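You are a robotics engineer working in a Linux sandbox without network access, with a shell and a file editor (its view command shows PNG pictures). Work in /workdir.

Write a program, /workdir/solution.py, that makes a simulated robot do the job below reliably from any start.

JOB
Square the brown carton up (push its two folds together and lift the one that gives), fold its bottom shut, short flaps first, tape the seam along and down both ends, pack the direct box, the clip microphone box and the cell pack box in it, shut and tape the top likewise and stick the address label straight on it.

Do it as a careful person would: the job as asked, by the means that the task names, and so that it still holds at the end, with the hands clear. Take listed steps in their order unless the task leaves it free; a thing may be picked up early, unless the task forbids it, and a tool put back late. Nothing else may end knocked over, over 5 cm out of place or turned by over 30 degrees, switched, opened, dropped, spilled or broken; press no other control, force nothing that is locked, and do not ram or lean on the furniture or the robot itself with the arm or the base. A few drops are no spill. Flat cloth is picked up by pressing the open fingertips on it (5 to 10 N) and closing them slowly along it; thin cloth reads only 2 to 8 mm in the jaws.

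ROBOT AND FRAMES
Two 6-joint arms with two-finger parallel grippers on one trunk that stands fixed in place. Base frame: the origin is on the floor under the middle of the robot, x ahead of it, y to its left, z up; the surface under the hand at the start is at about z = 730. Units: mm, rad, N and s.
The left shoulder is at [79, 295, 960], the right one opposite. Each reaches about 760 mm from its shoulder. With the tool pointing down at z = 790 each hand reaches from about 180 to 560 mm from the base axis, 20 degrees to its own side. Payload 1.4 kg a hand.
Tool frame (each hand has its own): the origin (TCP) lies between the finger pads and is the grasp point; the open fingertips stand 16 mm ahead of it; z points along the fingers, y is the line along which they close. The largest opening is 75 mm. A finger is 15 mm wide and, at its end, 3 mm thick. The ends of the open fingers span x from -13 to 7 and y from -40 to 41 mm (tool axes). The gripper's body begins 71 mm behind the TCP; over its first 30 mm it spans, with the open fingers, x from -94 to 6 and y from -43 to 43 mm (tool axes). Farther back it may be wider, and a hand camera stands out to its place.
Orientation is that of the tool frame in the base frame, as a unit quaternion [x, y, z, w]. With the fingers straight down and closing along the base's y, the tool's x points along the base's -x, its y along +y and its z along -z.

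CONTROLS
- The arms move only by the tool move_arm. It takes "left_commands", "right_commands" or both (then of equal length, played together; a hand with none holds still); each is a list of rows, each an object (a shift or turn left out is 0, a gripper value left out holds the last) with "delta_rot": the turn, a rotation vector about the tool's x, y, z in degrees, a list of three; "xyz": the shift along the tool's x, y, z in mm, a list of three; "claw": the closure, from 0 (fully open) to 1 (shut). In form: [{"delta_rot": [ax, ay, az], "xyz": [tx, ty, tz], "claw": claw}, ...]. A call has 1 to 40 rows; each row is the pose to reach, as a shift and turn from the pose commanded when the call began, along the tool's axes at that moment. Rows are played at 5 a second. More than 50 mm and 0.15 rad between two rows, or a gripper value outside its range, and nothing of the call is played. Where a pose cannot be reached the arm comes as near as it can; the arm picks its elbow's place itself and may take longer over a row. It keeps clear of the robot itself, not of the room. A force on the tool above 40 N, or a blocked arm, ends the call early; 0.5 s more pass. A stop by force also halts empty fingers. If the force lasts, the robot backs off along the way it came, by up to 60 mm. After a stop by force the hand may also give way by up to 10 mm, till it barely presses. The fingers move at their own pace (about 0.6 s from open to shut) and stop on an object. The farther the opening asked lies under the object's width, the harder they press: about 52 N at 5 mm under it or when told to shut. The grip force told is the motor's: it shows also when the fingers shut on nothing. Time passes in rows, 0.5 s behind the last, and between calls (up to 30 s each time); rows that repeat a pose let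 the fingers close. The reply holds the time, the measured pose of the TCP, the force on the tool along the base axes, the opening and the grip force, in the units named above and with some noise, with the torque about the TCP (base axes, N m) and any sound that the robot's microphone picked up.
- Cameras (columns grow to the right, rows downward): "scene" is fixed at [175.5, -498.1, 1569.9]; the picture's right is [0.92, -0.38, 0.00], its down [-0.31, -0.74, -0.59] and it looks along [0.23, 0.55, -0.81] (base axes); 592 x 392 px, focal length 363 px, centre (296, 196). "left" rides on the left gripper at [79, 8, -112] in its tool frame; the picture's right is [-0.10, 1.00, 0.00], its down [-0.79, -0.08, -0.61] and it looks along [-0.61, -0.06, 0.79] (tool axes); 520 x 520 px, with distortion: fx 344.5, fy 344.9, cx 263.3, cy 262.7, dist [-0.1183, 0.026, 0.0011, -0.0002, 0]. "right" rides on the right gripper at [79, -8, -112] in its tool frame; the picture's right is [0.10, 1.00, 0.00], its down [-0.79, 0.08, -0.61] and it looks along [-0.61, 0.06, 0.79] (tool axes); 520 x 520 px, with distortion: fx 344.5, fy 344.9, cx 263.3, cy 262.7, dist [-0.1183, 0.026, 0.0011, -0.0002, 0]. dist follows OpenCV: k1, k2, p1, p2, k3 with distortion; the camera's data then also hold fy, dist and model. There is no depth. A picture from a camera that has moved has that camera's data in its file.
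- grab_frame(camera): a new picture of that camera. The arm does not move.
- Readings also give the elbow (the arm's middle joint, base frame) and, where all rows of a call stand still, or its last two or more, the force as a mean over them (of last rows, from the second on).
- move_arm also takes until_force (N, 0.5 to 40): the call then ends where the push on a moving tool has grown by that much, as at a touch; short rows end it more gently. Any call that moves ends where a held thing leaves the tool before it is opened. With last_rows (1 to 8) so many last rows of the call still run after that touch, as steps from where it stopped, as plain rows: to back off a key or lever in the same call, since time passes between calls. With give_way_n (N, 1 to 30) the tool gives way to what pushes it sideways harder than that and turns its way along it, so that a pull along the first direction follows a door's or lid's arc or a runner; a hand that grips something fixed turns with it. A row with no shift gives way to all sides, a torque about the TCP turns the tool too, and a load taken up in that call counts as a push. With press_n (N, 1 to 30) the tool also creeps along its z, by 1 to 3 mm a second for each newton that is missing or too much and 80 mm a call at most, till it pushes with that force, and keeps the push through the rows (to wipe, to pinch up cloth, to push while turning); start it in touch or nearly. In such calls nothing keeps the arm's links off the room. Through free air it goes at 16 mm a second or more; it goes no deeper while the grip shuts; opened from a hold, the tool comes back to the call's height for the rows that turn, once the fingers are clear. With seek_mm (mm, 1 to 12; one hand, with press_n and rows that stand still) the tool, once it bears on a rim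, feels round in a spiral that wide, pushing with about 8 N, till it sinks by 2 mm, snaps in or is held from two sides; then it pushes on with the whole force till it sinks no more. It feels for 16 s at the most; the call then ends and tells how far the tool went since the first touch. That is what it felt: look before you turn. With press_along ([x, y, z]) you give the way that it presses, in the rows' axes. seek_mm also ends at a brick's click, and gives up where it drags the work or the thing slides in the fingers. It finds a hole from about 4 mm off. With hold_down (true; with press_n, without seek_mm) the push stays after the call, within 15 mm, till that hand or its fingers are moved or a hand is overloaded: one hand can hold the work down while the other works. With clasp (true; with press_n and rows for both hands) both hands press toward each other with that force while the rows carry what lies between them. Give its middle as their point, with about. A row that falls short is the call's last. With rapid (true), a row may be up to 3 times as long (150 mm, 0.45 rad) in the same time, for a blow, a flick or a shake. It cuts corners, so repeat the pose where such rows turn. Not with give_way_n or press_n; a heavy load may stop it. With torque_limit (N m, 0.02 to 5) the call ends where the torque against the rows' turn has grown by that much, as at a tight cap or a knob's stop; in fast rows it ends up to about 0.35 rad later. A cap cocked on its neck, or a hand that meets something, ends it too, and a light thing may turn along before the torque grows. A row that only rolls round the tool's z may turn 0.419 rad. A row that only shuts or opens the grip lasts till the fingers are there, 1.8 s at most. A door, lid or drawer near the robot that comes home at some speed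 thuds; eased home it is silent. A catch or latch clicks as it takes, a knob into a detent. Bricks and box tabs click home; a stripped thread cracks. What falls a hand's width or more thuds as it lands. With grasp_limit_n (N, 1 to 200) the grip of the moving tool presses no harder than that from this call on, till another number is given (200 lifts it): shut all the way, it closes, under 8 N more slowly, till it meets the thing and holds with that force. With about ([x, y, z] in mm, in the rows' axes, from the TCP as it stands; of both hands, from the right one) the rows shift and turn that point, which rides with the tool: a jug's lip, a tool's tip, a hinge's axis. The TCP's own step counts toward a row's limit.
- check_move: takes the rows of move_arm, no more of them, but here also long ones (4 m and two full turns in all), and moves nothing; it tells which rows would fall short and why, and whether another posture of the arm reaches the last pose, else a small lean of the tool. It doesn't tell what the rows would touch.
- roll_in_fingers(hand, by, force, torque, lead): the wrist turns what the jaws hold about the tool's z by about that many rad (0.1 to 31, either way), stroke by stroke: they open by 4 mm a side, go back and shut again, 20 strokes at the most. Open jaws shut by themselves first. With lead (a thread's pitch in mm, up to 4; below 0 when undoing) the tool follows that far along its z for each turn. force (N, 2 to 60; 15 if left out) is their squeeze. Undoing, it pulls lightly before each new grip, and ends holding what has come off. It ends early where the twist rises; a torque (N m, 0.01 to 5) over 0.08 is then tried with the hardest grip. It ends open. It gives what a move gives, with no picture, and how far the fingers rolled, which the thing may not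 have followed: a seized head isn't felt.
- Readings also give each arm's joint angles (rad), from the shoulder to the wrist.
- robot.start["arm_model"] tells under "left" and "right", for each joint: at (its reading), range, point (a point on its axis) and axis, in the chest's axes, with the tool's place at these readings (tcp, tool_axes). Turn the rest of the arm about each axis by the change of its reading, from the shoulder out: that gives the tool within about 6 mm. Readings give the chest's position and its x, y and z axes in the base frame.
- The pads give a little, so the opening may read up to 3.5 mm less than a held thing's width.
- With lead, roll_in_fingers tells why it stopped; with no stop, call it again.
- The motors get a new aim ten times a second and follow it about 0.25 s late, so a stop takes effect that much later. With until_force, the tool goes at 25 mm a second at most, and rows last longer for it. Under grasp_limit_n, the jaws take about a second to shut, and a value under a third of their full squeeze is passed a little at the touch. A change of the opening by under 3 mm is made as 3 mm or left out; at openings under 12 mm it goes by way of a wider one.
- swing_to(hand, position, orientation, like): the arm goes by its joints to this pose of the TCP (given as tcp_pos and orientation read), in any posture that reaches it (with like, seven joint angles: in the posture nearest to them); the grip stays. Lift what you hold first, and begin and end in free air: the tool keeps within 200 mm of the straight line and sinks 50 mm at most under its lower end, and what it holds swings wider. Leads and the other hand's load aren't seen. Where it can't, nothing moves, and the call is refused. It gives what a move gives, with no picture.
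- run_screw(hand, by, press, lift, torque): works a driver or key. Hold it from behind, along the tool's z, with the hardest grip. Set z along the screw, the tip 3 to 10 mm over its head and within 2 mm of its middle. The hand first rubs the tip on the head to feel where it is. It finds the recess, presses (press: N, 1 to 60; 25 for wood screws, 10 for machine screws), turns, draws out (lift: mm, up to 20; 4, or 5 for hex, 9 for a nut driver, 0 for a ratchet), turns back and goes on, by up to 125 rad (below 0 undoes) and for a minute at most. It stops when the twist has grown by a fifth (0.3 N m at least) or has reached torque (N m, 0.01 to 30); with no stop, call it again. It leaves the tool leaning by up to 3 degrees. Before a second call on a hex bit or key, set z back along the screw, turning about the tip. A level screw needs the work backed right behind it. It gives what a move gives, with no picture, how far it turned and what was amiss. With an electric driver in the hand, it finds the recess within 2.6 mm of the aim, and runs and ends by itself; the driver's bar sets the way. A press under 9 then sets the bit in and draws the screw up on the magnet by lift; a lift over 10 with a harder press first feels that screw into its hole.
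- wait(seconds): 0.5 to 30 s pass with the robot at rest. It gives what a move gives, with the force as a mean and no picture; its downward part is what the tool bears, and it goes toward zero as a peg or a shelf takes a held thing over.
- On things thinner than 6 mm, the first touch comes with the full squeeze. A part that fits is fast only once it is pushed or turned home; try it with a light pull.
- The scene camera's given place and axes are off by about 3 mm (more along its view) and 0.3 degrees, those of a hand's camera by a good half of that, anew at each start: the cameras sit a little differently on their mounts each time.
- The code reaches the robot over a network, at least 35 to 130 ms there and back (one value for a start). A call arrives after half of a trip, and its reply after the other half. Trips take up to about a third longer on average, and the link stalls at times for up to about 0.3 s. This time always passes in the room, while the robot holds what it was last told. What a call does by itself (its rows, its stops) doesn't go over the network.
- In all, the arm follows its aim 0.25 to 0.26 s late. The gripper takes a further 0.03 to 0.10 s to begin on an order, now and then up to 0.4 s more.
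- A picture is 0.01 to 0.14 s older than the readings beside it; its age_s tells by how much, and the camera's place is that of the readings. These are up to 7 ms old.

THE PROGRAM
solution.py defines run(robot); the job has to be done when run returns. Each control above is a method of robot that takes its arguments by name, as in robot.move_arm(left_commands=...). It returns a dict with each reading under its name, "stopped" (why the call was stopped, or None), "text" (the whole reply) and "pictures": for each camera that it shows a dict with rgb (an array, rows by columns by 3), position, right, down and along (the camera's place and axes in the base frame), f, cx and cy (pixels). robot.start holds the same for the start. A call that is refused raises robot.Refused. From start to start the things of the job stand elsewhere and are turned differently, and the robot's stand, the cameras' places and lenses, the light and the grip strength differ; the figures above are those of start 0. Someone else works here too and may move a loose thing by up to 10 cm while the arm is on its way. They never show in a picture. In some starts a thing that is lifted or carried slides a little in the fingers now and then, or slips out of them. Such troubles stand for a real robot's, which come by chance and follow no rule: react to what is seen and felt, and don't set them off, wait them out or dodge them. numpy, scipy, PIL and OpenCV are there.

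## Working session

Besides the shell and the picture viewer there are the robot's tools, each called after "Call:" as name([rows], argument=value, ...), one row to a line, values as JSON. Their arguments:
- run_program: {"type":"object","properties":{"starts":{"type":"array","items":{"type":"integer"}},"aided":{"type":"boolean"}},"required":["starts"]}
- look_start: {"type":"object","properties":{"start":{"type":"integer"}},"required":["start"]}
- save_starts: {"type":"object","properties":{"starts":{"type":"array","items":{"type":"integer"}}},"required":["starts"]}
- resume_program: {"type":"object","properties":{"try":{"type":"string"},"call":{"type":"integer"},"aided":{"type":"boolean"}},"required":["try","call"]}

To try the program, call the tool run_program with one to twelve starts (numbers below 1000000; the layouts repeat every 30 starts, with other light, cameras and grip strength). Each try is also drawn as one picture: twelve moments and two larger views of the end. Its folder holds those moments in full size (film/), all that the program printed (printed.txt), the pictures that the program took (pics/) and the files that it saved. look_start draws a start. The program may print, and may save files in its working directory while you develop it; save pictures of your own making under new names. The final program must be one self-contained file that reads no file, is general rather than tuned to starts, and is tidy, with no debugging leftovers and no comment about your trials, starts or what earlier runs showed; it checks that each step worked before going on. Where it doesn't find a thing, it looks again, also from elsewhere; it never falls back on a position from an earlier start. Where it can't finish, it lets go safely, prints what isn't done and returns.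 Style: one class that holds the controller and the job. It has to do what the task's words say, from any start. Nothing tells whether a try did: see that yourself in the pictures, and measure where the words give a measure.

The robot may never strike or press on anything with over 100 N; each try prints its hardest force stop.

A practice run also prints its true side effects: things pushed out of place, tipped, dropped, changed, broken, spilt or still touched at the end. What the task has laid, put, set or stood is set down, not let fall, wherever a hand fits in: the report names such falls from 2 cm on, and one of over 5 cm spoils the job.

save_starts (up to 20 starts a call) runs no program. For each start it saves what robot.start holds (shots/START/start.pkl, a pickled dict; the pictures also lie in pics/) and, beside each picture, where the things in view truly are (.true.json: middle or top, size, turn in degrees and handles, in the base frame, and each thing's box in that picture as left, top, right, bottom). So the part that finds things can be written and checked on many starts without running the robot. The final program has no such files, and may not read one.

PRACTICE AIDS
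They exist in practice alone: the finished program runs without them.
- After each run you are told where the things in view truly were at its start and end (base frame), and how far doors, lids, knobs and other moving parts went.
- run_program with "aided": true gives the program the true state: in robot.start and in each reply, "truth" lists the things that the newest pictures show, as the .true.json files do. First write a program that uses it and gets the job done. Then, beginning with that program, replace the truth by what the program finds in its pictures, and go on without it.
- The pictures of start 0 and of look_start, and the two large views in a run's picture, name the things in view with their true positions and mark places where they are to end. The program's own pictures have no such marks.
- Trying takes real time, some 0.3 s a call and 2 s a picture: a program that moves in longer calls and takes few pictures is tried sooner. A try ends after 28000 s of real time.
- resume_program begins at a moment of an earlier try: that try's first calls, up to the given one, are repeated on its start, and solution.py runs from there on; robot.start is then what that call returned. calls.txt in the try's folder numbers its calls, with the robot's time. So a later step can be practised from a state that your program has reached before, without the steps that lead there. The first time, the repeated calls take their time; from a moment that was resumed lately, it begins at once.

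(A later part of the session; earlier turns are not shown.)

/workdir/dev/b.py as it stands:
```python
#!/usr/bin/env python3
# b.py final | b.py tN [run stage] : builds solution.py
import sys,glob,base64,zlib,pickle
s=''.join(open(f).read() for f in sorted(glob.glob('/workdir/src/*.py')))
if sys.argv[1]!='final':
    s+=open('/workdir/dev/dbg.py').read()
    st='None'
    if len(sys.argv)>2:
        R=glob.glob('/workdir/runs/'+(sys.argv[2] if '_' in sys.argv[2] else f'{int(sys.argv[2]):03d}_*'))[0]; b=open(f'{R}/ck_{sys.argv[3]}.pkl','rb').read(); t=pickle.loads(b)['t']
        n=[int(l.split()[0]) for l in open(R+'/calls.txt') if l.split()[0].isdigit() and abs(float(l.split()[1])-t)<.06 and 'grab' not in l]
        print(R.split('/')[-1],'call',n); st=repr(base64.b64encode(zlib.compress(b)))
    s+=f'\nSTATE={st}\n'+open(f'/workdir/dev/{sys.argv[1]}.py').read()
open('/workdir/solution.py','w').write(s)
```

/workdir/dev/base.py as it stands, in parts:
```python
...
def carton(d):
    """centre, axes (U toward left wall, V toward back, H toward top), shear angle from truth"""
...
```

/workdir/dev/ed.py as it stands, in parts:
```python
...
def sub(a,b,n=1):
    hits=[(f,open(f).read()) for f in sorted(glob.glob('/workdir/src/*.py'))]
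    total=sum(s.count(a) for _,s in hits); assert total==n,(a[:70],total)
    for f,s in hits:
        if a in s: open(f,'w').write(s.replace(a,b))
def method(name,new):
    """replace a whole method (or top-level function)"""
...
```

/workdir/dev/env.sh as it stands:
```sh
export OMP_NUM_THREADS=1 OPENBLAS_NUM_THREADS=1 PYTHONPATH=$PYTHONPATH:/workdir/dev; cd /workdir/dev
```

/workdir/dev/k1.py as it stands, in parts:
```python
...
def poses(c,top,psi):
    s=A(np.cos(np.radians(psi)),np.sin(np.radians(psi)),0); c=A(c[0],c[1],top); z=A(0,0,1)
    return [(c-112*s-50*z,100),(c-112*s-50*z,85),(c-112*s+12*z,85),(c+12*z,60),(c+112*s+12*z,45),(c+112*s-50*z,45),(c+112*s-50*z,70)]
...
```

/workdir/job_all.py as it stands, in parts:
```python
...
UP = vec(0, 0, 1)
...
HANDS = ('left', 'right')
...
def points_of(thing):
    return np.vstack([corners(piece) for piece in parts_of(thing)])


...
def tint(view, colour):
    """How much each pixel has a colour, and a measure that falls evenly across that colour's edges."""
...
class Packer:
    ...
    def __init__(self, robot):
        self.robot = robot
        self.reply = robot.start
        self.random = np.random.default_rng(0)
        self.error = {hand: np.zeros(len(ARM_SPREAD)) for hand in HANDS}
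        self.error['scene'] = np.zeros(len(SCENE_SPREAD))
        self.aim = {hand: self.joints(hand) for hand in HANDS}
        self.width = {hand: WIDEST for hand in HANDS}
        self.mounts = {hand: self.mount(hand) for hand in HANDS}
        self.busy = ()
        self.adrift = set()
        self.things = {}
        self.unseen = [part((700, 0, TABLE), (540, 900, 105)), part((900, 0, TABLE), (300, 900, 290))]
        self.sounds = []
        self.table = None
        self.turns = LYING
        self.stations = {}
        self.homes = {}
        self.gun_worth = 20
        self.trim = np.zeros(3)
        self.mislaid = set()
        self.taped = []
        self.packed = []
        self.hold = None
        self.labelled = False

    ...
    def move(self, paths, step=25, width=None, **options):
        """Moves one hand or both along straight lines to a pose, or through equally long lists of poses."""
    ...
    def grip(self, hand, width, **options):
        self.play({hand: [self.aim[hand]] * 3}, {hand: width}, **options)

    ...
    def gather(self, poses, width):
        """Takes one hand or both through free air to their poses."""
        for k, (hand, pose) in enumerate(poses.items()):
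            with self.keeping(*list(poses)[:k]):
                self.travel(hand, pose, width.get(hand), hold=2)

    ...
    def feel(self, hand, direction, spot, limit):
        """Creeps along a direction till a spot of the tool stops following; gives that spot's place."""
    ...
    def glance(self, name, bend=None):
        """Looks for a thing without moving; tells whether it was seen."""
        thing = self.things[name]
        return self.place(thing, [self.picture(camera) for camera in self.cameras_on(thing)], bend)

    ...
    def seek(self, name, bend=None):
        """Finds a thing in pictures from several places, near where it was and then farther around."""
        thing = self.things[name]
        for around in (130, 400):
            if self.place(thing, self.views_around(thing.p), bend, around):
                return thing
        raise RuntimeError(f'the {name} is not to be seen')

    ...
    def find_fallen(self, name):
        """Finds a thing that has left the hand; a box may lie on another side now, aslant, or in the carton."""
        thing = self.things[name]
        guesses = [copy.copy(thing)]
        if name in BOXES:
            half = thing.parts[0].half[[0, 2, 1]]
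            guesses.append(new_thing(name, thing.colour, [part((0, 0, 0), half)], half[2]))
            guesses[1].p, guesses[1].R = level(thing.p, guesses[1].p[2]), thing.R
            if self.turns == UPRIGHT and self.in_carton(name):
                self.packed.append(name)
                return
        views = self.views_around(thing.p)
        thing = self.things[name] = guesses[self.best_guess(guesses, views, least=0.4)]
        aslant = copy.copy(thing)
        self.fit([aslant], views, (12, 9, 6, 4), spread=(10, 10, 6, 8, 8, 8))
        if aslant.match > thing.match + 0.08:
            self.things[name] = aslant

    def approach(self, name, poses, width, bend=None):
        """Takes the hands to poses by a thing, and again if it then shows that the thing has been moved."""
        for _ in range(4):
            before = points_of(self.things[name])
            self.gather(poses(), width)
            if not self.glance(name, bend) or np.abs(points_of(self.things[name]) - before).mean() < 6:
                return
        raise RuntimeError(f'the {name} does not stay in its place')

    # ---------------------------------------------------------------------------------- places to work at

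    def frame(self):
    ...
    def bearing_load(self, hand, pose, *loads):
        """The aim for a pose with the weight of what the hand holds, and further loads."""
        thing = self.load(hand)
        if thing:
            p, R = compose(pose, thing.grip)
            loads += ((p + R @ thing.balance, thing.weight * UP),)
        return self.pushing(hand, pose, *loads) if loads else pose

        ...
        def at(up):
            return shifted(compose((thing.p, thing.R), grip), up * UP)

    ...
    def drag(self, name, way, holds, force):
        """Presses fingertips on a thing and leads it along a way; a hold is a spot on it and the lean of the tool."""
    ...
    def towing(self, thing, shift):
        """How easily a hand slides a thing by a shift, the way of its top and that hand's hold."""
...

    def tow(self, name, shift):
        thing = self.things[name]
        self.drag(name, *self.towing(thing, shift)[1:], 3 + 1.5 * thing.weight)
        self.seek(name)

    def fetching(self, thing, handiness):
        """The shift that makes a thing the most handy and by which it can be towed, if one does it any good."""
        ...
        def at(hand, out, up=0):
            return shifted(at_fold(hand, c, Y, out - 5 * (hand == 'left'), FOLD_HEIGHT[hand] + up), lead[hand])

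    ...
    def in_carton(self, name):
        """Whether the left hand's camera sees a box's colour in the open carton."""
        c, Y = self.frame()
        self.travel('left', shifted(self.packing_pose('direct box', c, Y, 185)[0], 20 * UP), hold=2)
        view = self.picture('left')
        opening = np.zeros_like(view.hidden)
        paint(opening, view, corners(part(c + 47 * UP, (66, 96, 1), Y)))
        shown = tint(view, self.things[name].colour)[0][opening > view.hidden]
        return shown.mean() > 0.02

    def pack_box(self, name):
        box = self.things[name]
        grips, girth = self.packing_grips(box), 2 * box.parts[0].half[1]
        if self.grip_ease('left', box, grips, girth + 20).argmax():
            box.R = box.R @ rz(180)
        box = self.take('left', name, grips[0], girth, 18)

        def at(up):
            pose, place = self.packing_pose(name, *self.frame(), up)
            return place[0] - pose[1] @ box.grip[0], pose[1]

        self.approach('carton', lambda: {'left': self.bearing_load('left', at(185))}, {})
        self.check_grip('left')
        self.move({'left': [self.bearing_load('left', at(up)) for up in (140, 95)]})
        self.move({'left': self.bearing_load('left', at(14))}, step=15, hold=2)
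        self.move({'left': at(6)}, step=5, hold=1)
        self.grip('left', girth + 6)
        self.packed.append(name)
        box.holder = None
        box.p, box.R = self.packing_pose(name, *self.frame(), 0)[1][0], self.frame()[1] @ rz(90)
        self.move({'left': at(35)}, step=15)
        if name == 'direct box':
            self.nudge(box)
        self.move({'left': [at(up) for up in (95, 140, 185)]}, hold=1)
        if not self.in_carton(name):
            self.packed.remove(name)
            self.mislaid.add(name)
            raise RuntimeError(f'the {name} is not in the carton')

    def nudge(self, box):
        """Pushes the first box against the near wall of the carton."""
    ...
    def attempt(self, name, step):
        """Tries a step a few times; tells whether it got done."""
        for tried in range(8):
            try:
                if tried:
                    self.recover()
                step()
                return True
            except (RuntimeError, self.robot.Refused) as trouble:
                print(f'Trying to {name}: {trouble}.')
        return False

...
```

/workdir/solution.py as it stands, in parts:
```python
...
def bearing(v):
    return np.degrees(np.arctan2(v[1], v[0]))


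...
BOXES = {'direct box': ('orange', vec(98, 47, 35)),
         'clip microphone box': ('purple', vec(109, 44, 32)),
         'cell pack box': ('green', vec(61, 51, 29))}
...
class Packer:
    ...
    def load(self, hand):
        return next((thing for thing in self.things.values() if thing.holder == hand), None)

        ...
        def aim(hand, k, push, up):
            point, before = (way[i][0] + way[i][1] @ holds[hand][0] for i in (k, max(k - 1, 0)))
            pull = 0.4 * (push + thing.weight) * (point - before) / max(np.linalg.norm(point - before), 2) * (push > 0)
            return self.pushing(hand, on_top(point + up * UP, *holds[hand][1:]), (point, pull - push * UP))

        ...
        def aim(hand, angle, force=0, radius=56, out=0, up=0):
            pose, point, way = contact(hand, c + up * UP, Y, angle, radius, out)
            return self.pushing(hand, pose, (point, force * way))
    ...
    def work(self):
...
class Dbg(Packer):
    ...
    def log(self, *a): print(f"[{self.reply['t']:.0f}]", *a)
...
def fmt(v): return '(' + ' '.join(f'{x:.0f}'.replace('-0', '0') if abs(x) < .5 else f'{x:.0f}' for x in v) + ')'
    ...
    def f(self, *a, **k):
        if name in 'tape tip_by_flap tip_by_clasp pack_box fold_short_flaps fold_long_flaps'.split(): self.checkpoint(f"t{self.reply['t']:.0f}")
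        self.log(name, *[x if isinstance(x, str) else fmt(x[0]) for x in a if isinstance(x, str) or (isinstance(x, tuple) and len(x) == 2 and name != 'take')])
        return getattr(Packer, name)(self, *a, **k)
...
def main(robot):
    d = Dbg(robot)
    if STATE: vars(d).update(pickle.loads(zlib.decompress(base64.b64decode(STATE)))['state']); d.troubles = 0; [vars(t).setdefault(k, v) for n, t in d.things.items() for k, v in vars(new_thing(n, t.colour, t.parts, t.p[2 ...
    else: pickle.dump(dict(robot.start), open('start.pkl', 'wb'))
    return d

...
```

```bash
cd /workdir; cat src/f_carton.py
```

```text
    # ------------------------------------------------------------------------------------------- squaring

    def seat_in_folds(self):
        """Sets a fingertip's edge into the groove of each fold of the flat carton, with a light touch."""
        self.approach('carton', lambda: {hand: at_fold(hand, *self.frame(), 10, 60) for hand in HANDS}, FOLD_WIDTH)
        c, Y = self.frame()
        lead, ground = {hand: np.zeros(3) for hand in HANDS}, {}

        def at(hand, out, up=0):
            return shifted(at_fold(hand, c, Y, out - 5 * (hand == 'left'), FOLD_HEIGHT[hand] + up), lead[hand])

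        def lag():
            p, R = self.aimed('right')
            return (p + R @ FOLD_SPOT['right'] - self.spot('right', FOLD_SPOT['right'])) @ Y[:, 1]

        for hand in HANDS:
            above = at_fold(hand, c, Y, 11, 12)
            self.move({hand: above}, step=15, hold=1)
            lead[hand] = self.settle(hand, above)
            ground[hand] = self.feel(hand, -UP, FOLD_SPOT[hand], 28)[2] - FOLD_HEEL[hand]
            lead[hand][2] = ground[hand] - TABLE
            self.move({hand: at(hand, 11 + 5 * (hand == 'left'), 6)}, step=5)
        self.move_both(at, (8, 3), (6,), step=3, hold=1)
        lead['right'][2] += ground['right'] + FOLD_HEIGHT['right'] - self.spot('right', FOLD_SPOT['right'])[2]
        free = lag()
        for out in np.arange(3, -14, -1.5):
            self.move_both(at, (out,), hold=1)
            if lag() > free + 2:
                return {hand: self.spot(hand, FOLD_SPOT[hand]) for hand in HANDS}
        raise RuntimeError('the fingers do not meet the folds')

    def raise_fold(self):
        """Pushes the folds together, lifts the right one and leads it up; gives where the right wall stands."""
        edge = self.seat_in_folds()
        c, Y = self.frame()
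        along = Y[:, 1]
        foot = level(edge['right'], TABLE + 4) + 143 * along

        def pressing(hand, point, force):
            return self.pushing(hand, tip_at(point, Y @ rx(FOLD_LEAN[hand]) @ DOWN, FOLD_SPOT[hand]), (point, force))

        def backing(force, down):
            return pressing('left', edge['left'] - FLEX * force * along, -force * along - down * UP)

        def squeezing(hand, force):
            if hand == 'left':
                return backing(force, 2 + 0.1 * force)
            up = np.interp(force, (3, 10), (0, 12))
            return pressing(hand, edge[hand] + (FLEX * force + up ** 2 / 690) * along + up * UP, force * along)

        def raising(hand, shear):
            force = np.interp(shear, (20, 37, 65, 90), (16, 9, 5, 3.5))
            if hand == 'left':
                return backing(force, 1.5)
            point = foot + Y @ rx(-shear) @ vec(0, -141, -2) + (2 * cos(shear) - np.interp(shear, (15, 90), (0, 4))) * UP
            return pressing(hand, point, Y @ rx(0.41 * shear) @ vec(0, force, 0))

        def check_resistance():
            if (edge['left'] - self.spot('left', FOLD_SPOT['left'])) @ along > 20:
                raise RuntimeError('the carton has slipped from the fingers')

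        for force in (3, 6, 10, 14, 17):
            self.move_both(squeezing, (force,), step=4, hold=1)
            check_resistance()
        for shears in ((12, 18, 24), (30, 36, 42, 48), range(54, 91, 6)):
            self.move_both(raising, *zip(shears), step=10, hold=1)
            check_resistance()
            self.set_carton(LYING, foot + (100 - 70 * cos(shears[-1])) * along, Y, np.r_[shears[-1], np.zeros(8)])
        return foot

    def overfold(self, foot, Y, start, farthest, seconds):
        """Leads the top of the right wall to an angle, holds it there and leads it back to upright."""
        def bearing_down(shear, down, ahead):
            pose, point = in_notch(foot, Y, shear)
            return self.pushing('right', pose, (point, ahead * Y[:, 1] - down * UP))

        ahead = 2 * np.sign(farthest - start)
        self.move({'right': [bearing_down(a, 6, ahead) for a in np.linspace(start, farthest, 6)]}, step=10)
        self.dwell(seconds)
        self.move({'right': [bearing_down(a, 4, 0) for a in np.linspace(farthest, 89, 8)]}, step=10, hold=2)
        above = in_notch(foot, Y, 89, 10)[0]
        self.move({'right': [above, shifted(above, Y @ vec(0, -80, 20))]}, hold=2)
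        self.set_carton(LYING, foot + 100 * Y[:, 1], Y, np.r_[90, np.zeros(8)])

    def square(self):
        """Opens the flat carton into a tube, and works its creases till they keep it square."""
        if self.things['carton'].shape[SHEAR] < 20:
            self.move_flat_carton()
            foot, Y = self.raise_fold(), self.frame()[1]
            pose, point = in_notch(foot, Y, 95)
            self.move({'right': self.pushing('right', pose, (point, Y @ vec(0, 2, -6)))})
            self.move({'left': [at_fold('left', foot + 26 * Y[:, 1], Y, out, up) for out, up in ((30, 15), (130, 60))]})
            with self.keeping('right'):
                self.rest('left')
            self.overfold(foot, Y, 95, 135, 12)
        for seconds, tolerance in ((25, 4.5), (30, 6), (None, 9)):
            shear = self.look('carton', [10] + [2] * 8).shape[SHEAR]
            if abs(shear - 90) < tolerance:
                return
            if seconds:
                c, Y = self.frame()
                foot = level(c, TABLE + 4) - (100 - 70 * cos(shear)) * Y[:, 1]
                self.travel('right', in_notch(foot, Y, shear + 1, 35)[0], FOLD_WIDTH['right'])
                self.move({'right': in_notch(foot, Y, shear + 1, 5)[0]}, step=10)
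                self.overfold(foot, Y, shear + 1, *((135, seconds) if shear < 90 else (140 - shear, 2)))
        raise RuntimeError('the carton is not square')

    # ------------------------------------------------------------------------------- turning and sliding it

    def open_end(self):
        """Where the flaps that point up, or toward the robot, begin in the carton's shape."""
        return BOTTOM if self.turns in (LYING, INVERTED) else TOP

    def tip_by_flap(self, place):
        """Stands the lying tube on its far end at a place, by the upper flap of its near end."""
        self.rest('left')
        self.approach('carton', lambda: {'right': at_fork(*self.frame(), 0, 58, -35, 5)}, {'right': 45})
        (c, Y), foot = self.frame(), STANDING[self.turns + 1] - TABLE
        self.move({'right': at_fork(c, Y, 0, 58, 28, 5)}, step=10, hold=1)
        self.move({'right': [at_fork(hinged_at(c, Y, foot, a), Y, a, 58, 28, min(5 + 1.3 * a, 18))
                             for a in (4, 10, 17, 24, 32)]}, step=12, hold=1)
        start = hinged_at(c, Y, foot, 32)
        self.move({'right': [at_fork(start, Y, 32, 58, 28, low) for low in np.linspace(14, 0, 5)]},
                  width={'right': np.linspace(37, 0, 5)}, hold=3, grasp_limit_n=15)
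        if self.reply['right_width'] < 1:
            raise RuntimeError('the flap is not between the fingers')
        way = []
        for share in np.linspace(0, 1, 8)[1:]:
            tipped = 32 + 58 * share
            middle, heading = blend((start, Y), place, min(1, 1.5 * share))
            height = hinged_at(c, Y, foot, tipped)[2] + 10 * min(1, 4 * share)
            way.append(at_fork(level(middle, height), heading, tipped, 90 - tipped, 28))
        self.move({'right': way}, hold=1)
        self.move({'right': at_fork(level(place[0], TABLE + foot + 1), place[1], 90, 0, 28)}, step=4, hold=1)
        self.grip('right', 30)
        self.set_carton(self.turns + 1, *place, self.things['carton'].shape)
        p, R = self.aimed('right')
        self.move({'right': (p + 52 * UP, place[1] @ ry(-20) @ place[1].T @ R)}, step=15, hold=1)
        self.rest('right')

    def clasping(self, hand, point, Y, pitch, force, out=0):
        """The aim for a hand that presses the carton's end wall beside a point of its middle plane."""
        inward = -SIDE[hand] * Y[:, 1]
        pose = astride(hand, point, Y, pitch, CLASP_LEAN, out - FLEX * force)
        return self.pushing(hand, pose, (point - 104 * inward, force * (inward + 0.05 * UP)))

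    def clasp_point(self, c, Y):
        return level(c, CLASP[self.turns][1]) + CLASP[self.turns][0] * Y[:, 0]

    def clasp(self, force):
        """Takes the carton between the hands."""
        pitch = CLASP[self.turns][2]

        def before(hand, out, up):
            c, Y = self.frame()
            return astride(hand, self.clasp_point(c, Y) + Y @ vec(-0.3 * out, 0, up), Y, pitch, CLASP_LEAN, out)

        self.approach('carton', lambda: {hand: before(hand, 22, 80) for hand in HANDS}, dict.fromkeys(HANDS, WIDEST))
        self.move_both(before, (16, 0))
        self.move_both(before, (3, 0), step=10)
        self.move_both(self.clasping, (self.clasp_point(*self.frame()), self.frame()[1], pitch, force), step=6, hold=1)

    def tip_by_clasp(self, place):
        """Lays the standing carton down away from the robot, with its middle at a place.

        The hands turn it most of the way in the air. It comes down while it goes forward, so that the table
        drags its lower edge the way it has to turn.
        """
        self.clasp(10)
        (c, Y), end = self.frame(), level(place[0], TABLE + 118)
        start, way = self.clasp_point(c, Y), []
        for tipped in np.linspace(0, 72, 13):
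            point, heading = blend((start, Y), (end - 50 * place[1][:, 0], place[1]), tipped / 72)
            height = TABLE + (start[2] - TABLE) * cos(tipped) + 118 * sin(tipped) + min(18, 3 * tipped)
            way.append((level(point, height), heading, CLASP[self.turns][2] - tipped, 10))
        Y = place[1]
        way += [(end + Y @ vec(x, 0, z), Y, -10, 10) for x, z in ((-30, 34), (-12, 14))]
        self.move_both(self.clasping, *way, step=12, hold=1)
        self.move_both(self.clasping, (end, Y, -10, 10), step=5, hold=1)
        self.move_both(self.clasping, (end, Y, -10, 0), step=6)
        self.set_carton((self.turns + 1) % 4, *place, self.things['carton'].shape)
        self.move_both(self.clasping, (end + 10 * UP, Y, 0, 0, 25), (end + 70 * UP, Y, 10, 0, 40), step=15)

    def slide_way(self, place):
        """The places through which the squared carton best gets past the other things to a place."""
        start = self.frame()

        def lane(x, *shares):
            return [(vec(x, *c[1:]), Y) for c, Y in (blend(start, place, share) for share in shares)]

        def worth(way):
            legs = list(zip([start] + way, way))
            room = vec(*[[self.comfort('slide', *blend(*leg, share)) for share in (0.125, 0.375, 0.625, 0.875)]
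                         for leg in legs])
            lengths = vec(*[np.linalg.norm((a[0] - b[0])[:2]) for a, b in legs])
            return -lengths @ (1 + (np.maximum(20 - room, 0) / 6) ** 2).mean(1)

        nearest = min(start[0][0], place[0][0])
        lanes = [lane(nearest - back, *shares) for back in (0, 15, 35) for shares in ((0, 1), (0.5, 1), (0, 0.5))]
        return max([stops + [place] for stops in [[]] + lanes], key=worth)

    def slide(self, place):
        """Slides the squared carton to a place."""
        way = self.slide_way(place)
        self.clasp(8)
        pitch, end, Y = CLASP[self.turns][2], self.clasp_point(*place), place[1]
        self.move_both(self.clasping, *[(self.clasp_point(c, A), A, pitch, 8) for c, A in way], step=15, hold=1)
        self.move_both(self.clasping, (end, Y, pitch, 0), step=6)
        self.set_carton(self.turns, *place, self.things['carton'].shape)
        self.move_both(self.clasping, (end, Y, pitch, 0, 16), (end + Y @ vec(-7, 0, 80), Y, pitch, 0, 22))

    def bring(self, station):
        """Sees to it that the carton stands well for the work at a station."""
        place = self.stations[station]
        for _ in range(4):
            self.look('carton')
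            c, Y = self.frame()
            near = np.linalg.norm((c - place[0])[:2]) < 8 and angle_between(Y, place[1]) < 3
            if near or self.comfort(station, c, Y) > min(self.comfort(station, *place) - 4, 8):
                return
            self.slide(place)
        raise RuntimeError('the carton does not come to its place')

    def turn_to(self, turns):
        """Tips the carton away from the robot till it stands on the wanted end."""
        c, Y = self.stations['tape']
        while self.turns != turns:
            if self.comfort('turn', *self.frame()) < -8:
                self.slide((c, Y))
            if self.turns in STANDING:
                self.tip_by_clasp((c + 15 * Y[:, 0], Y))
            else:
                self.tip_by_flap((c, Y))
            self.find_carton()

    # ------------------------------------------------------------------------------------------------ flaps

    def folding(self, contact):
        """A function that gives a hand's aim for pushing a flap with a force."""
        c, Y = self.frame()

        def aim(hand, angle, force=0, radius=56, out=0, up=0):
            pose, point, way = contact(hand, c + up * UP, Y, angle, radius, out)
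            return self.pushing(hand, pose, (point, force * way))
        return aim

    def lagging(self, contact, angle):
        """How far the hand that is the farther behind has stayed short of a flap's place at an angle."""
        touches = {hand: contact(hand, *self.frame(), angle) for hand in HANDS}
        return max((point - compose(self.pose(hand), compose(invert(pose), (point, pose[1])))[0]) @ way
                   for hand, (pose, point, way) in touches.items())

    def set_flaps(self, first, angle):
        shape = self.things['carton'].shape.copy()
        shape[first:first + 2] = angle
        self.things['carton'].shape = shape

    def fold_short_flaps(self):
        """Folds the short flaps far in and holds them there, so that they spring back no farther than level."""
        first = self.open_end()
        angle = self.things['carton'].shape[first:first + 2].min()
        start = (0, 0, 35, 65) if angle < -10 else (min(angle, 55), 0, 56, 25)
        self.approach('carton', lambda: {hand: self.folding(on_short_flap)(hand, *start) for hand in HANDS},
                      dict.fromkeys(HANDS, 0))
        aim = self.folding(on_short_flap)
        self.move_both(aim, *[(0, 2, 40, 15)] * bool(angle < -10), (start[0], 1), step=10, hold=1)
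        self.move_both(aim, *[(a, min(5, 2 + a / 4)) for a in np.linspace(start[0], 145, 20)[1:]], step=10, hold=2)
        self.dwell(20)
        lag = self.lagging(on_short_flap, 145)
        self.move_both(aim, *zip(np.linspace(130, 55, 6)), step=20)
        self.set_flaps(first, 85 if lag < 16 else 50)
        self.move({hand: shifted(self.aimed(hand), self.frame()[1] @ vec(0, 50 * SIDE[hand], 65)) for hand in HANDS})
        if lag > 16:
            raise RuntimeError('a short flap does not go in')

    def fold_long_flaps(self):
        """Folds the long flaps shut and holds them there; they then stay more than half way down."""
        first = self.open_end()
        self.approach('carton', lambda: {hand: self.folding(on_long_flap)(hand, 0, 0, 56, 30, 25) for hand in HANDS},
                      dict.fromkeys(HANDS, 0))
        aim = self.folding(on_long_flap)
        self.move_both(aim, (0, 0, 56, 18))
        self.move_both(aim, (0, 0, 56, 2), step=8, hold=1)
        for angles in (range(6, 43, 6), range(46, 96, 7)):
            self.move_both(aim, *[(a, min(6, 1 + a / 4)) for a in angles], step=10, hold=2)
            if self.lagging(on_long_flap, angles[-1]) > 14:
                self.move_both(aim, *zip(np.linspace(angles[-1], 0, 5)), (0, 0, 56, 18), (0, 0, 56, 30, 25), step=15)
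                self.set_flaps(first, 70)
                raise RuntimeError('a long flap catches on a short one')
        self.dwell(15)
        c, Y = self.frame()

        def leaving(hand, x, y, z):
            return tip_at(c + Y @ vec(SIDE[hand] * x, SIDE[hand] * y, z), Y @ sideways(hand, 52, 8))

        self.move_both(leaving, (28, 15, 110), step=10)
        self.set_flaps(first + 2, 53)
        self.move_both(leaving, (0, 110, 125))

    def bend_flaps_out(self):
        """Bends the short flaps of the top outward, to make room for the hand."""
        self.approach('carton', lambda: {hand: self.folding(inside_short_flap)(hand, 0, 0, 55, 22, 45) for hand in HANDS},
                      dict.fromkeys(HANDS, 50))
        aim = self.folding(inside_short_flap)
        self.move_both(aim, (0, 0, 55, 22))
        self.move_both(aim, (0, 0, 55, 2), step=8)
        self.move_both(aim, *[(a, min(4, 1 + a / 5)) for a in np.linspace(5, 75, 8)], step=10, hold=3)
        self.move_both(aim, *zip(np.linspace(65, 25, 5)), (25, 0, 100, 10, 20), step=15)
        self.set_flaps(TOP, -37)
        self.rest('right')
        if self.look('carton', [1] * 5 + [12, 12, 3, 3]).shape[TOP:TOP + 2].max() > -15:
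            raise RuntimeError('a short flap is still in the way')
```

```bash
. /workdir/dev/env.sh; cp -r ../src ../src_bak3; cat ed.py; cat > e1.py <<'E'
from ed import *
sub('''        """Whether the left hand's camera sees a box's colour in the open carton."""''','''        """Whether the left hand's camera sees a box's colour in the open carton, whose shade looks dark orange."""''')
sub('''        shown = tint(view, self.things[name].colour)[0][opening > view.hidden]
        return shown.mean() > 0.02
''','''        colour = self.things[name].colour
        shown = tint(view, colour)[0] * (view.hsv[..., 2] > (0.5 if colour == 'orange' else 0))
        return shown[opening > view.hidden].mean() > 0.015
''')
sub('''        self.move({'left': self.bearing_load('left', at(14))}, step=15, hold=2)
        self.move({'left': at(6)}, step=5, hold=1)
        self.grip('left', girth + 6)
''','''        if self.jumbled:
            self.move({'left': self.bearing_load('left', at(62))}, step=15, hold=2)
            self.feel('left', -UP, (0, 0, 0), 80)
        else:
            self.move({'left': self.bearing_load('left', at(14))}, step=15, hold=2)
            self.move({'left': at(6)}, step=5, hold=1)
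        self.grip('left', girth + 6)
''')
sub('''        self.move({'left': at(35)}, step=15)
        if name == 'direct box':
            self.nudge(box)
''','''        self.move({'left': at(70 if self.jumbled else 35)}, step=15)
        if name == 'direct box' and not self.jumbled:
            self.nudge(box)
''')
sub('''                self.packed.append(name)
                return
''','''                self.packed.append(name)
                self.jumbled = True
                thing.p = self.things['carton'].p - 30 * UP
                return
''')
sub('''        self.packed = []
''','''        self.packed = []
        self.jumbled = False
''')
method('approach','''    def approach(self, name, poses, width, bend=None):
        """Takes the hands to poses by a thing, and again if it then shows that the thing is gone or has been moved."""
        for tried in range(4):
            before = points_of(self.things[name])
            self.gather(poses(), width)
            if not self.glance(name, bend) and not tried and not any(map(self.load, HANDS)):
                self.seek(name, bend)
            elif np.abs(points_of(self.things[name]) - before).mean() < 6:
                return
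        raise RuntimeError(f'the {name} does not stay in its place')
''')
method('tow','''    def tow(self, name, shift):
        thing, before = self.things[name], self.things[name].p
        self.drag(name, *self.towing(thing, shift)[1:], 3 + 1.5 * thing.weight)
        if np.linalg.norm(self.seek(name).p - before) < 0.2 * np.linalg.norm(shift):
            raise RuntimeError(f'the {name} does not follow the fingertips')
''')
sub('for tried in range(8):','for tried in range(10):')
E
python3 e1.py; cat ../src/g_tape.py ../src/d_stations.py
```

```text
import glob
def sub(a,b,n=1):
    hits=[(f,open(f).read()) for f in sorted(glob.glob('/workdir/src/*.py'))]
    total=sum(s.count(a) for _,s in hits); assert total==n,(a[:70],total)
    for f,s in hits:
        if a in s: open(f,'w').write(s.replace(a,b))
def method(name,new):
    """replace a whole method (or top-level function)"""
    import re
    for f in sorted(glob.glob('/workdir/src/*.py')):
        s=open(f).read(); m=re.search(r'^( *)def '+name+r'\(.*\n(?:(?:\1 +.*|)\n)*',s,re.M)
        if m:
            old=m.group(0); tail=old[len(old.rstrip('\n')):]
            open(f,'w').write(s[:m.start()]+(new.strip('\n')+tail if new else '')+s[m.end():]); return
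    raise KeyError(name)

    # ----------------------------------------------------------------------------------------------- taping

    def gun_aim(self, y, z, raised, force=(0, 0)):
        """The right hand's aim for the roller at a place beside the middle of the carton's top, pressing along y and z."""
        (c, Y), gun = self.frame(), self.things['gun']
        pose = gun_at(c, Y, vec(2, y, z) + self.trim, raised)
        return self.bearing_load('right', compose(pose, invert(gun.grip)), (pose[0] + pose[1] @ ROLLER, Y @ vec(0, *force)))

    def roll(self, *stages):
        """Leads the roller from place to place, and trims its aim by what it misses where it does not press."""
        (c, Y), gun = self.frame(), self.things['gun']
        for y, z, raised, *force in stages:
            self.move({'right': self.gun_aim(y, z, raised, force or (0, 0))}, step=8, hold=1)
            miss = vec(2, y, z + 54) - (gun.p + gun.R @ ROLLER - c) @ Y
            self.trim = self.trim + np.clip(0.6 * miss, -6, 6) * (vec(0, *(force or (0, 0))) == 0)

    def check_gun(self):
        """Makes sure that the gun has not slid far in the fingers."""
        self.check_grip('right')
        p, R = compose(self.things['gun'].grip, GUN_WORK)
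        if np.linalg.norm(p) > 22 or angle_between(np.eye(3), R) > 14:
            raise RuntimeError('the gun has slid in the hand')

    def hold_flaps(self):
        """Presses both long flaps shut with the left hand."""
        pose, _, width = on_both_flaps(*self.frame(), 45, 25)
        self.approach('carton', lambda: {'left': on_both_flaps(*self.frame(), 45, 25)[0]}, {'left': width})
        way, widths = [], []
        for angle in np.linspace(45, 90, 10):
            pose, point, width = on_both_flaps(*self.frame(), angle)
            way.append(self.pushing('left', pose, (point, -np.interp(angle, (45, 90), (0, 10)) * UP)))
            widths.append(width)
        self.move({'left': way}, step=12, width={'left': widths}, hold=2)
        self.set_flaps(self.open_end() + 2, 90)
        if (self.spot('left', (6, 0, 16)) - point)[2] > 9:
            raise RuntimeError('the long flaps do not shut')

    def pin_carton(self):
        """Presses the carton down with the left hand, in the way that leaves the most room for the gun at its left end."""
        c, Y = self.frame()
        right = np.array([self.posture('right', self.gun_aim(y, z, 3)) for y, z in ((88, 12), (108, 14), (120, -12))])

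        def room(way):
            q = np.array([self.inverse('left', over_the_gun(c, Y, up, *way)) for up in (2, 55)])
            gap = ball_gaps(self.balls('left', q), self.balls('right', right).reshape(-1, 4))
            return min(slack(q).min() + 5, self.leeway('left', q, right).min(), gap.min() - 10)

        way = max(itertools.product((8, -10), (-80, -65, -95), (-48, -70)), key=room)
        above, touch = over_the_gun(c, Y, 55, *way), over_the_gun(c, Y, 2, *way)
        self.travel('left', above)
        self.move({'left': shifted(touch, 6 * UP)})
        self.move({'left': self.pushing('left', touch, (touch[0] + 16 * touch[1][:, 2], -11 * UP))}, step=5, hold=1)
        return above

    def lay_tape(self):
        """Rolls the tape up the right wall, along the seam and down the left wall, and cuts it."""
        Y, sounds = self.frame()[1], len(self.sounds)
        with self.keeping('left'):
            self.move({'right': self.gun_aim(-140, -50, 80)}, hold=2)
            self.check_gun()
            self.roll((-130, -50, 80), (-122, -50, 80), *[(-116, z, 80, 5, 0) for z in (-50, -25, -4)])
            if not self.heard('rip', sounds):
                raise RuntimeError('the tape does not take on the carton')
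            self.roll((-116, -2, 80, 1, 0), (-116, 8, 80), (-106, 20, 80), (-86, 18, 76), (-86, 18, 76))
            self.check_gun()
            self.roll((-86, 12, 75, 1, -2), (-84, 12, 75, 1, -5), (-80, 12, 73, 1, -7), (-60, 12, 70, 1, -7),
                      (-40, 12, 70, 1, -7))
        with self.keeping('right'):
            self.move({'left': shifted(self.aimed('left'), Y @ vec(0, 15, 50))}, step=8)
            self.move({'left': shifted(self.aimed('left'), Y @ vec(0, 100, 30))})
            self.travel('left', self.resting('left'), 0)
            self.roll(*[(y, 12, np.interp(y, (-40, 75), (70, 3)), 1, -7) for y in (-10, 20, 50, 75, 88)])
            above = self.pin_carton()
            self.check_gun()
            self.roll((94, 13, 3, 1, 0), (108, 14, 3, 1, 0), (119, 6, 3), (120, -12, 3))
            sounds = len(self.sounds)
            self.roll((116, -12, 3, -2, 0), *[(116, z, 3, -5, 0) for z in (-14, -25, -40, -55)], (119, -55, 3))
            laid = self.heard('rip', sounds)
            self.move({'left': above}, step=15)
            self.rest('left')
        for y in (126, 145, 170, 195, 220, 240, 260):
            if not self.heard('snap', sounds):
                self.roll((y, -55, np.interp(y, (120, 170), (10, 45))))
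        if not (laid and self.heard('snap', sounds)):
            raise RuntimeError('the tape is not laid to its end and cut')

    def tape(self):
        """Tapes the folded end of the carton and puts the gun down again."""
        end = self.open_end()
        self.rest('left')
        self.look('gun')
        self.ready_gun()
        gun = self.take('right', 'gun', GUN_WORK, 22, 200)
        self.trim = np.zeros(3)
        self.travel('right', self.gun_aim(-190, -20, 75), hold=3)
        self.check_gun()
        with self.keeping('right'):
            self.hold_flaps()
        self.lay_tape()
        self.taped.append(end)
        self.set_flaps(end, 90)
        self.set_down('right', gun.origin)

    def shut(self):
        """Folds and tapes the end of the carton that points up, short flaps first."""
        end = self.open_end()
        if end not in self.taped:
            if self.things['carton'].shape[end:end + 2].min() < 75:
                self.fold_short_flaps()
            self.bring('tape')
            if self.things['carton'].shape[end + 2:end + 4].min() < 40:
                self.fold_long_flaps()
            self.tape()
        bend = np.zeros(9)
        bend[end + 2:end + 4] = 10
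        if self.look('carton', bend).shape[end + 2:end + 4].min() < 72:
            self.taped.remove(end)
            raise RuntimeError('the tape does not hold the flaps')
        self.set_flaps(end + 2, 90)

    # ---------------------------------------------------------------------------------- places to work at

    def frame(self):
        """The carton's middle and heading."""
        carton = self.things['carton']
        return carton.p, rz(bearing(carton.R[:, 0]) - 90)

    def posed_carton(self, turns, c, Y, shape):
        """A copy of the carton after so many quarter turns away from the robot."""
        carton = copy.copy(self.things['carton'])
        carton.p, carton.R, carton.shape = c, Y @ ry(90 * turns) @ ON_ITS_FRONT, vec(*shape)
        self.stand(carton)
        return carton

    def set_carton(self, turns, c, Y, shape):
        self.turns, self.things['carton'] = turns, self.posed_carton(turns, c, Y, shape)

    def on_table(self, points):
        """How far inside the table's front and left edges the outermost point lies."""
        local = (points - self.table.p) @ self.table.R
        return np.minimum(local[..., 0], -local[..., 1]).min(-1)

    def ease(self, hand, poses, width, skip=(), load=None):
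        """For each pose, the smaller of the arm's clearance and its slack."""
        q = self.inverse(hand, (np.array([p for p, _ in poses]), np.array([R for _, R in poses])))
        ease = slack(q)
        good = ease > -10
        if good.any():
            ease[good] = np.minimum(ease[good], self.clearance(hand, q[good], skip, width, load))
        return ease

    def rehearsal(self, station, c, Y):
        """The outermost tool poses (hand, poses, width, load) and the shapes of the carton in the work at a place."""
        gun = self.things['gun'], invert(GUN_WORK)
        straight, keys, cartons = np.r_[90, np.zeros(8)], [], []

        def tipping(middle):
            keys.append(('right', [at_fork(middle, Y, 0, 58, depth, 5) for depth in (-35, 28)], 45, None))

        def sliding(middle):
            keys.extend((hand, [astride(hand, level(middle, z) + Y @ vec(-44, 0, 0), Y, 52, 42, 15)
                                for z in (800, 900)], WIDEST, None) for hand in HANDS)

        if station == 'square':
            tube = level(c, TABLE + 74) + Y @ vec(0, 70, 0)
            keys += [(hand, [at_fold(hand, c, Y, 10, z) for z in (4, 70)], FOLD_WIDTH[hand], None) for hand in HANDS]
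            keys.append(('right', [in_notch(tube + Y @ vec(0, -100, -70), Y, a)[0] for a in (60, 100, 135)], 60, None))
            tipping(tube)
            cartons = [self.posed_carton(LYING, c + Y @ vec(0, y, 0), Y, np.r_[shear, np.zeros(8)])
                       for y, shear in ((0, 2), (70, 90), (120, 135))]
        for turns in {'tape': STANDING, 'pack': [UPRIGHT]}.get(station, []):
            middle = level(c, STANDING[turns])
            cartons.append(self.posed_carton(turns, middle, Y, np.r_[90, [90 * (turns == UPRIGHT)] * 4, np.zeros(4)]))
            for hand in HANDS:
                folds = [on_short_flap(hand, middle, Y, *a)[0] for a in ((0, 56, 25), (90,), (145,))]
                if station == 'pack':
                    folds += [on_short_flap(hand, middle, Y, 0, 35, 65)[0], inside_short_flap(hand, middle, Y, 0)[0]]
                else:
                    folds += [on_long_flap(hand, middle, Y, *a)[0] for a in ((0, 56, 22), (90,))]
                keys.append((hand, folds, 0, None))
            if turns == UPRIGHT:
                sliding(middle)
            if station == 'tape':
                keys.append(('left', [on_both_flaps(middle, Y, 48)[0], over_the_gun(middle, Y, 0),
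                                      over_the_gun(middle, Y, 50)], 40, None))
                way = ((-150, -50, 80), (-116, -50, 80), (-86, 18, 76), (20, 12, 35), (88, 12, 3), (119, -55, 3),
                       (220, -55, 45))
                keys.append(('right', [compose(gun_at(middle, Y, vec(3, y, z), raised), GUN_WORK)
                                       for y, z, raised in way], 22, gun))
        if station == 'tape' or (station == 'turn' and self.turns == INVERTED):
            keys += [(hand, [astride(hand, level(c, 851) + Y @ vec(-44, 0, 0), Y, 62, 45, 15),
                             astride(hand, level(c, 848) + Y @ vec(15, 0, 0), Y, -10, 45, 15)], WIDEST, None)
                     for hand in HANDS]
        elif station == 'turn':
            tipping(level(c, TABLE + 74))
        if station == 'tape':
            tube = level(c, TABLE + 74) + Y @ vec(15, 0, 0)
            tipping(tube)
            keys.append(('right', [at_fork(level(c, STANDING[INVERTED] + 8), Y, 90, 0, 28)], 0, None))
            cartons.append(self.posed_carton(LYING_AGAIN, tube, Y, np.r_[90, [90] * 4, np.zeros(4)]))
        if station == 'slide':
            keys += [(hand, [self.clasping(hand, self.clasp_point(c, Y), Y, CLASP[self.turns][2], 0)], WIDEST, None)
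                     for hand in HANDS]
            cartons.append(self.posed_carton(self.turns, c, Y, self.things['carton'].shape))
        if station == 'pack':
            cartons.append(self.posed_carton(UPRIGHT, c, Y, np.r_[90, [90] * 4, -60, -60, 0, 0]))
            keys += [('left', [self.packing_pose(name, level(c, STANDING[UPRIGHT]), Y, up)[0] for up in (6, 95)],
                      60, None) for name in BOXES]
        return keys, cartons

    def comfort(self, station, c, Y, skip=()):
        """The least room, slack and support that a place offers for its work."""
        keys, cartons = self.rehearsal(station, c, Y)
        skip = ('table', 'carton', *BOXES, *skip)
        eases = [self.ease(hand, poses, width, skip + ('gun',) * bool(load), load).min()
                 for hand, poses, width, load in keys]
        for carton in cartons:
            eases += [gap_between(parts_of(carton), self.obstacles(skip)),
                      self.on_table(carton.p[None]) - (65 if station == 'square' else 55)]
        if station == 'pack':
            eases.append(self.on_table(c[None] + vec(0, 245, 0)))
        return min(eases)

    def best_place(self, station, wanted, skip=(), enough=18):
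        """The most comfortable place for a station, and of good ones the nearest to the wanted x, y and yaw."""
        @cache
        def worth(x):
            comfort = self.comfort(station, level(x, TABLE), rz(x[2]), skip)
            return min(comfort, enough) - 0.03 * np.linalg.norm((x - wanted) * (1, 1, 3))

        def climb(x):
            for size in (18, 18, 9, 9):
                steps = [(*step, 0) for step in itertools.product((0, -1, 1), repeat=2)] + [(0, 0, 1 / 3), (0, 0, -1 / 3)]
                x = max((tuple(x + size * vec(*step)) for step in steps), key=worth)
            return x

        starts = sorted((tuple(wanted + (dx, dy, 0)) for dx in (0, -36, 36) for dy in (0, -54, 54)), key=worth)
        best = max(map(climb, starts[-1 if worth(starts[-1]) > 10 else -3:]), key=worth)
        return level(best, TABLE), rz(best[2])

    def choose_stations(self):
        """Settles where the carton is squared, taped and packed; the gun and the boxes will make way."""
        self.stations['tape'] = self.best_place('tape', vec(440, -110, 3), ['gun'])
        self.stations['pack'] = self.best_place('pack', vec(410, 45, 0), ['gun'])
        self.stations['square'] = self.frame()
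        if self.comfort('square', *self.frame(), ['gun']) < 10:
            self.stations['square'] = self.best_place('square', vec(440, -160, 0), ['gun'], 25)

    def reserved(self, stations):
        """Balls that fill the room which the arms and the carton need at these stations."""
        balls, cartons = [], []
        for station in stations:
            keys, shapes = self.rehearsal(station, *self.stations[station])
            cartons += shapes
            for hand, poses, width, load in keys:
                for pose in poses:
                    q = self.inverse(hand, pose)
                    balls += [self.balls(hand, q, width, load)] if slack(q) > -12 else []
        if 'square' in stations:
            (a, A), (b, B) = self.frame(), self.stations['square']
            spin = wrap(bearing(B[:, 0]) - bearing(A[:, 0]))
            cartons += [self.posed_carton(LYING, a + (b - a) * share, rz(spin * part_way) @ A, self.things['carton'].shape)
                        for share in (0, 1) for part_way in np.linspace(0, 1, 1 + int(abs(spin) / 15))]
        points = np.vstack([lattice(piece, 50) for carton in cartons for piece in parts_of(carton)])
        balls = np.vstack(balls + [np.c_[points, np.full(len(points), 8)]])
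        return balls[balls[:, 2] - balls[:, 3] < TABLE + 85]

    def room_for(self, thing, reserved):
        """How far a thing is from the reserved room, from all other things and from the table's edges."""
        pieces = parts_of(thing, hidden=True)
        points = np.vstack([lattice(piece, 30) for piece in pieces])
        others = self.obstacles(('table', 'carton', thing.name))
        return min(gaps(reserved, pieces), gaps(np.c_[points, np.zeros(len(points))], others) - 8,
                   self.on_table(points) + 8)

    def free_places(self, thing, reserved, xs, ys, yaws):
        """Copies of a thing at places on the table, each with its room, if it has any."""
        places = []
        for x, y in itertools.product(xs, ys):
            ball = vec(x, y, thing.p[2], 20)[None]
            if ball_gaps(ball, reserved) < 0 or self.on_table(ball[:, :3]) < 25:
                continue
            near = reserved[np.linalg.norm(reserved[:, :2] - (x, y), axis=1) < 260]
            for yaw in yaws:
                moved = copy.copy(thing)
                moved.p, moved.R = ball[0, :3], rz(yaw)
                places.append((self.room_for(moved, near if len(near) else reserved), moved))
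        return [place for place in places if place[0] > -10]
```

```bash
. /workdir/dev/env.sh; cat > t7.py <<'E'
TROUBLES = 14
class Inj(Dbg):
    def follow(self, hand, way, width=None, hold=1):
        t = self.load(hand)
        if t and t.name == self.victim and 'pack_box' in [f.name for f in traceback.extract_stack()]:
            self.victim = None; prev = ([self.aim[hand]] + way)[-2]
            super().follow(hand, way[:-1] + [prev + self.frac * (way[-1] - prev)], width, hold)
            self.log('INJECT', t.name, f'{self.frac:.2f}', fmt(t.p)); self.grip(hand, t.girth + 14)
            raise RuntimeError('injected drop')
        return super().follow(hand, way, width, hold)
Dbg0, Dbg = Dbg, Inj
def run(robot):
    d = main(robot)
    rng = np.random.default_rng(int(robot.start['pictures']['scene']['rgb'].astype(int).sum()))
    d.victim, d.frac = list(BOXES)[rng.integers(3)], rng.uniform(0.5, 1)
    try: d.work()
    except SystemExit: pass
    d.log('end', f'cpu{time.process_time():.0f}', {k: fmt(np.r_[v[0][:2], bearing(v[1][:, 0])]) for k, v in d.stations.items()})
    t = d.truth.get('address label'); print(t and {k: t.get(k) for k in ('centre', 'yaw', 'tilt', 'foot_top_z')})
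E
cd ..; python3 dev/b.py t7 && python3 -c "
import ast;ast.parse(open('solution.py').read())"; cat dev/tr.sh
```

```text
#!/bin/bash
# tr.sh [run] : troubles and ends of the last run call
N=${1:-$(ls /workdir/runs | grep -v S_ | tail -1 | cut -c1-3)}
for R in /workdir/runs/${N}_*; do echo "#### ${R##*/}"; grep -n "TROUBLE\|EXTRA\|The label is\|Not done\|The carton is\|INJECT" $R/log.txt | sed "s/a move was stopped: //; s/; the commanded pose is now the measured one//; s/(the readings are from after the stop)//; s/'f', //g; s/'//g; s/, approached as far as the arm can//" | cut -c1-${W:-230}; grep -A30 Traceback $R/printed.txt | tail -5; done
```

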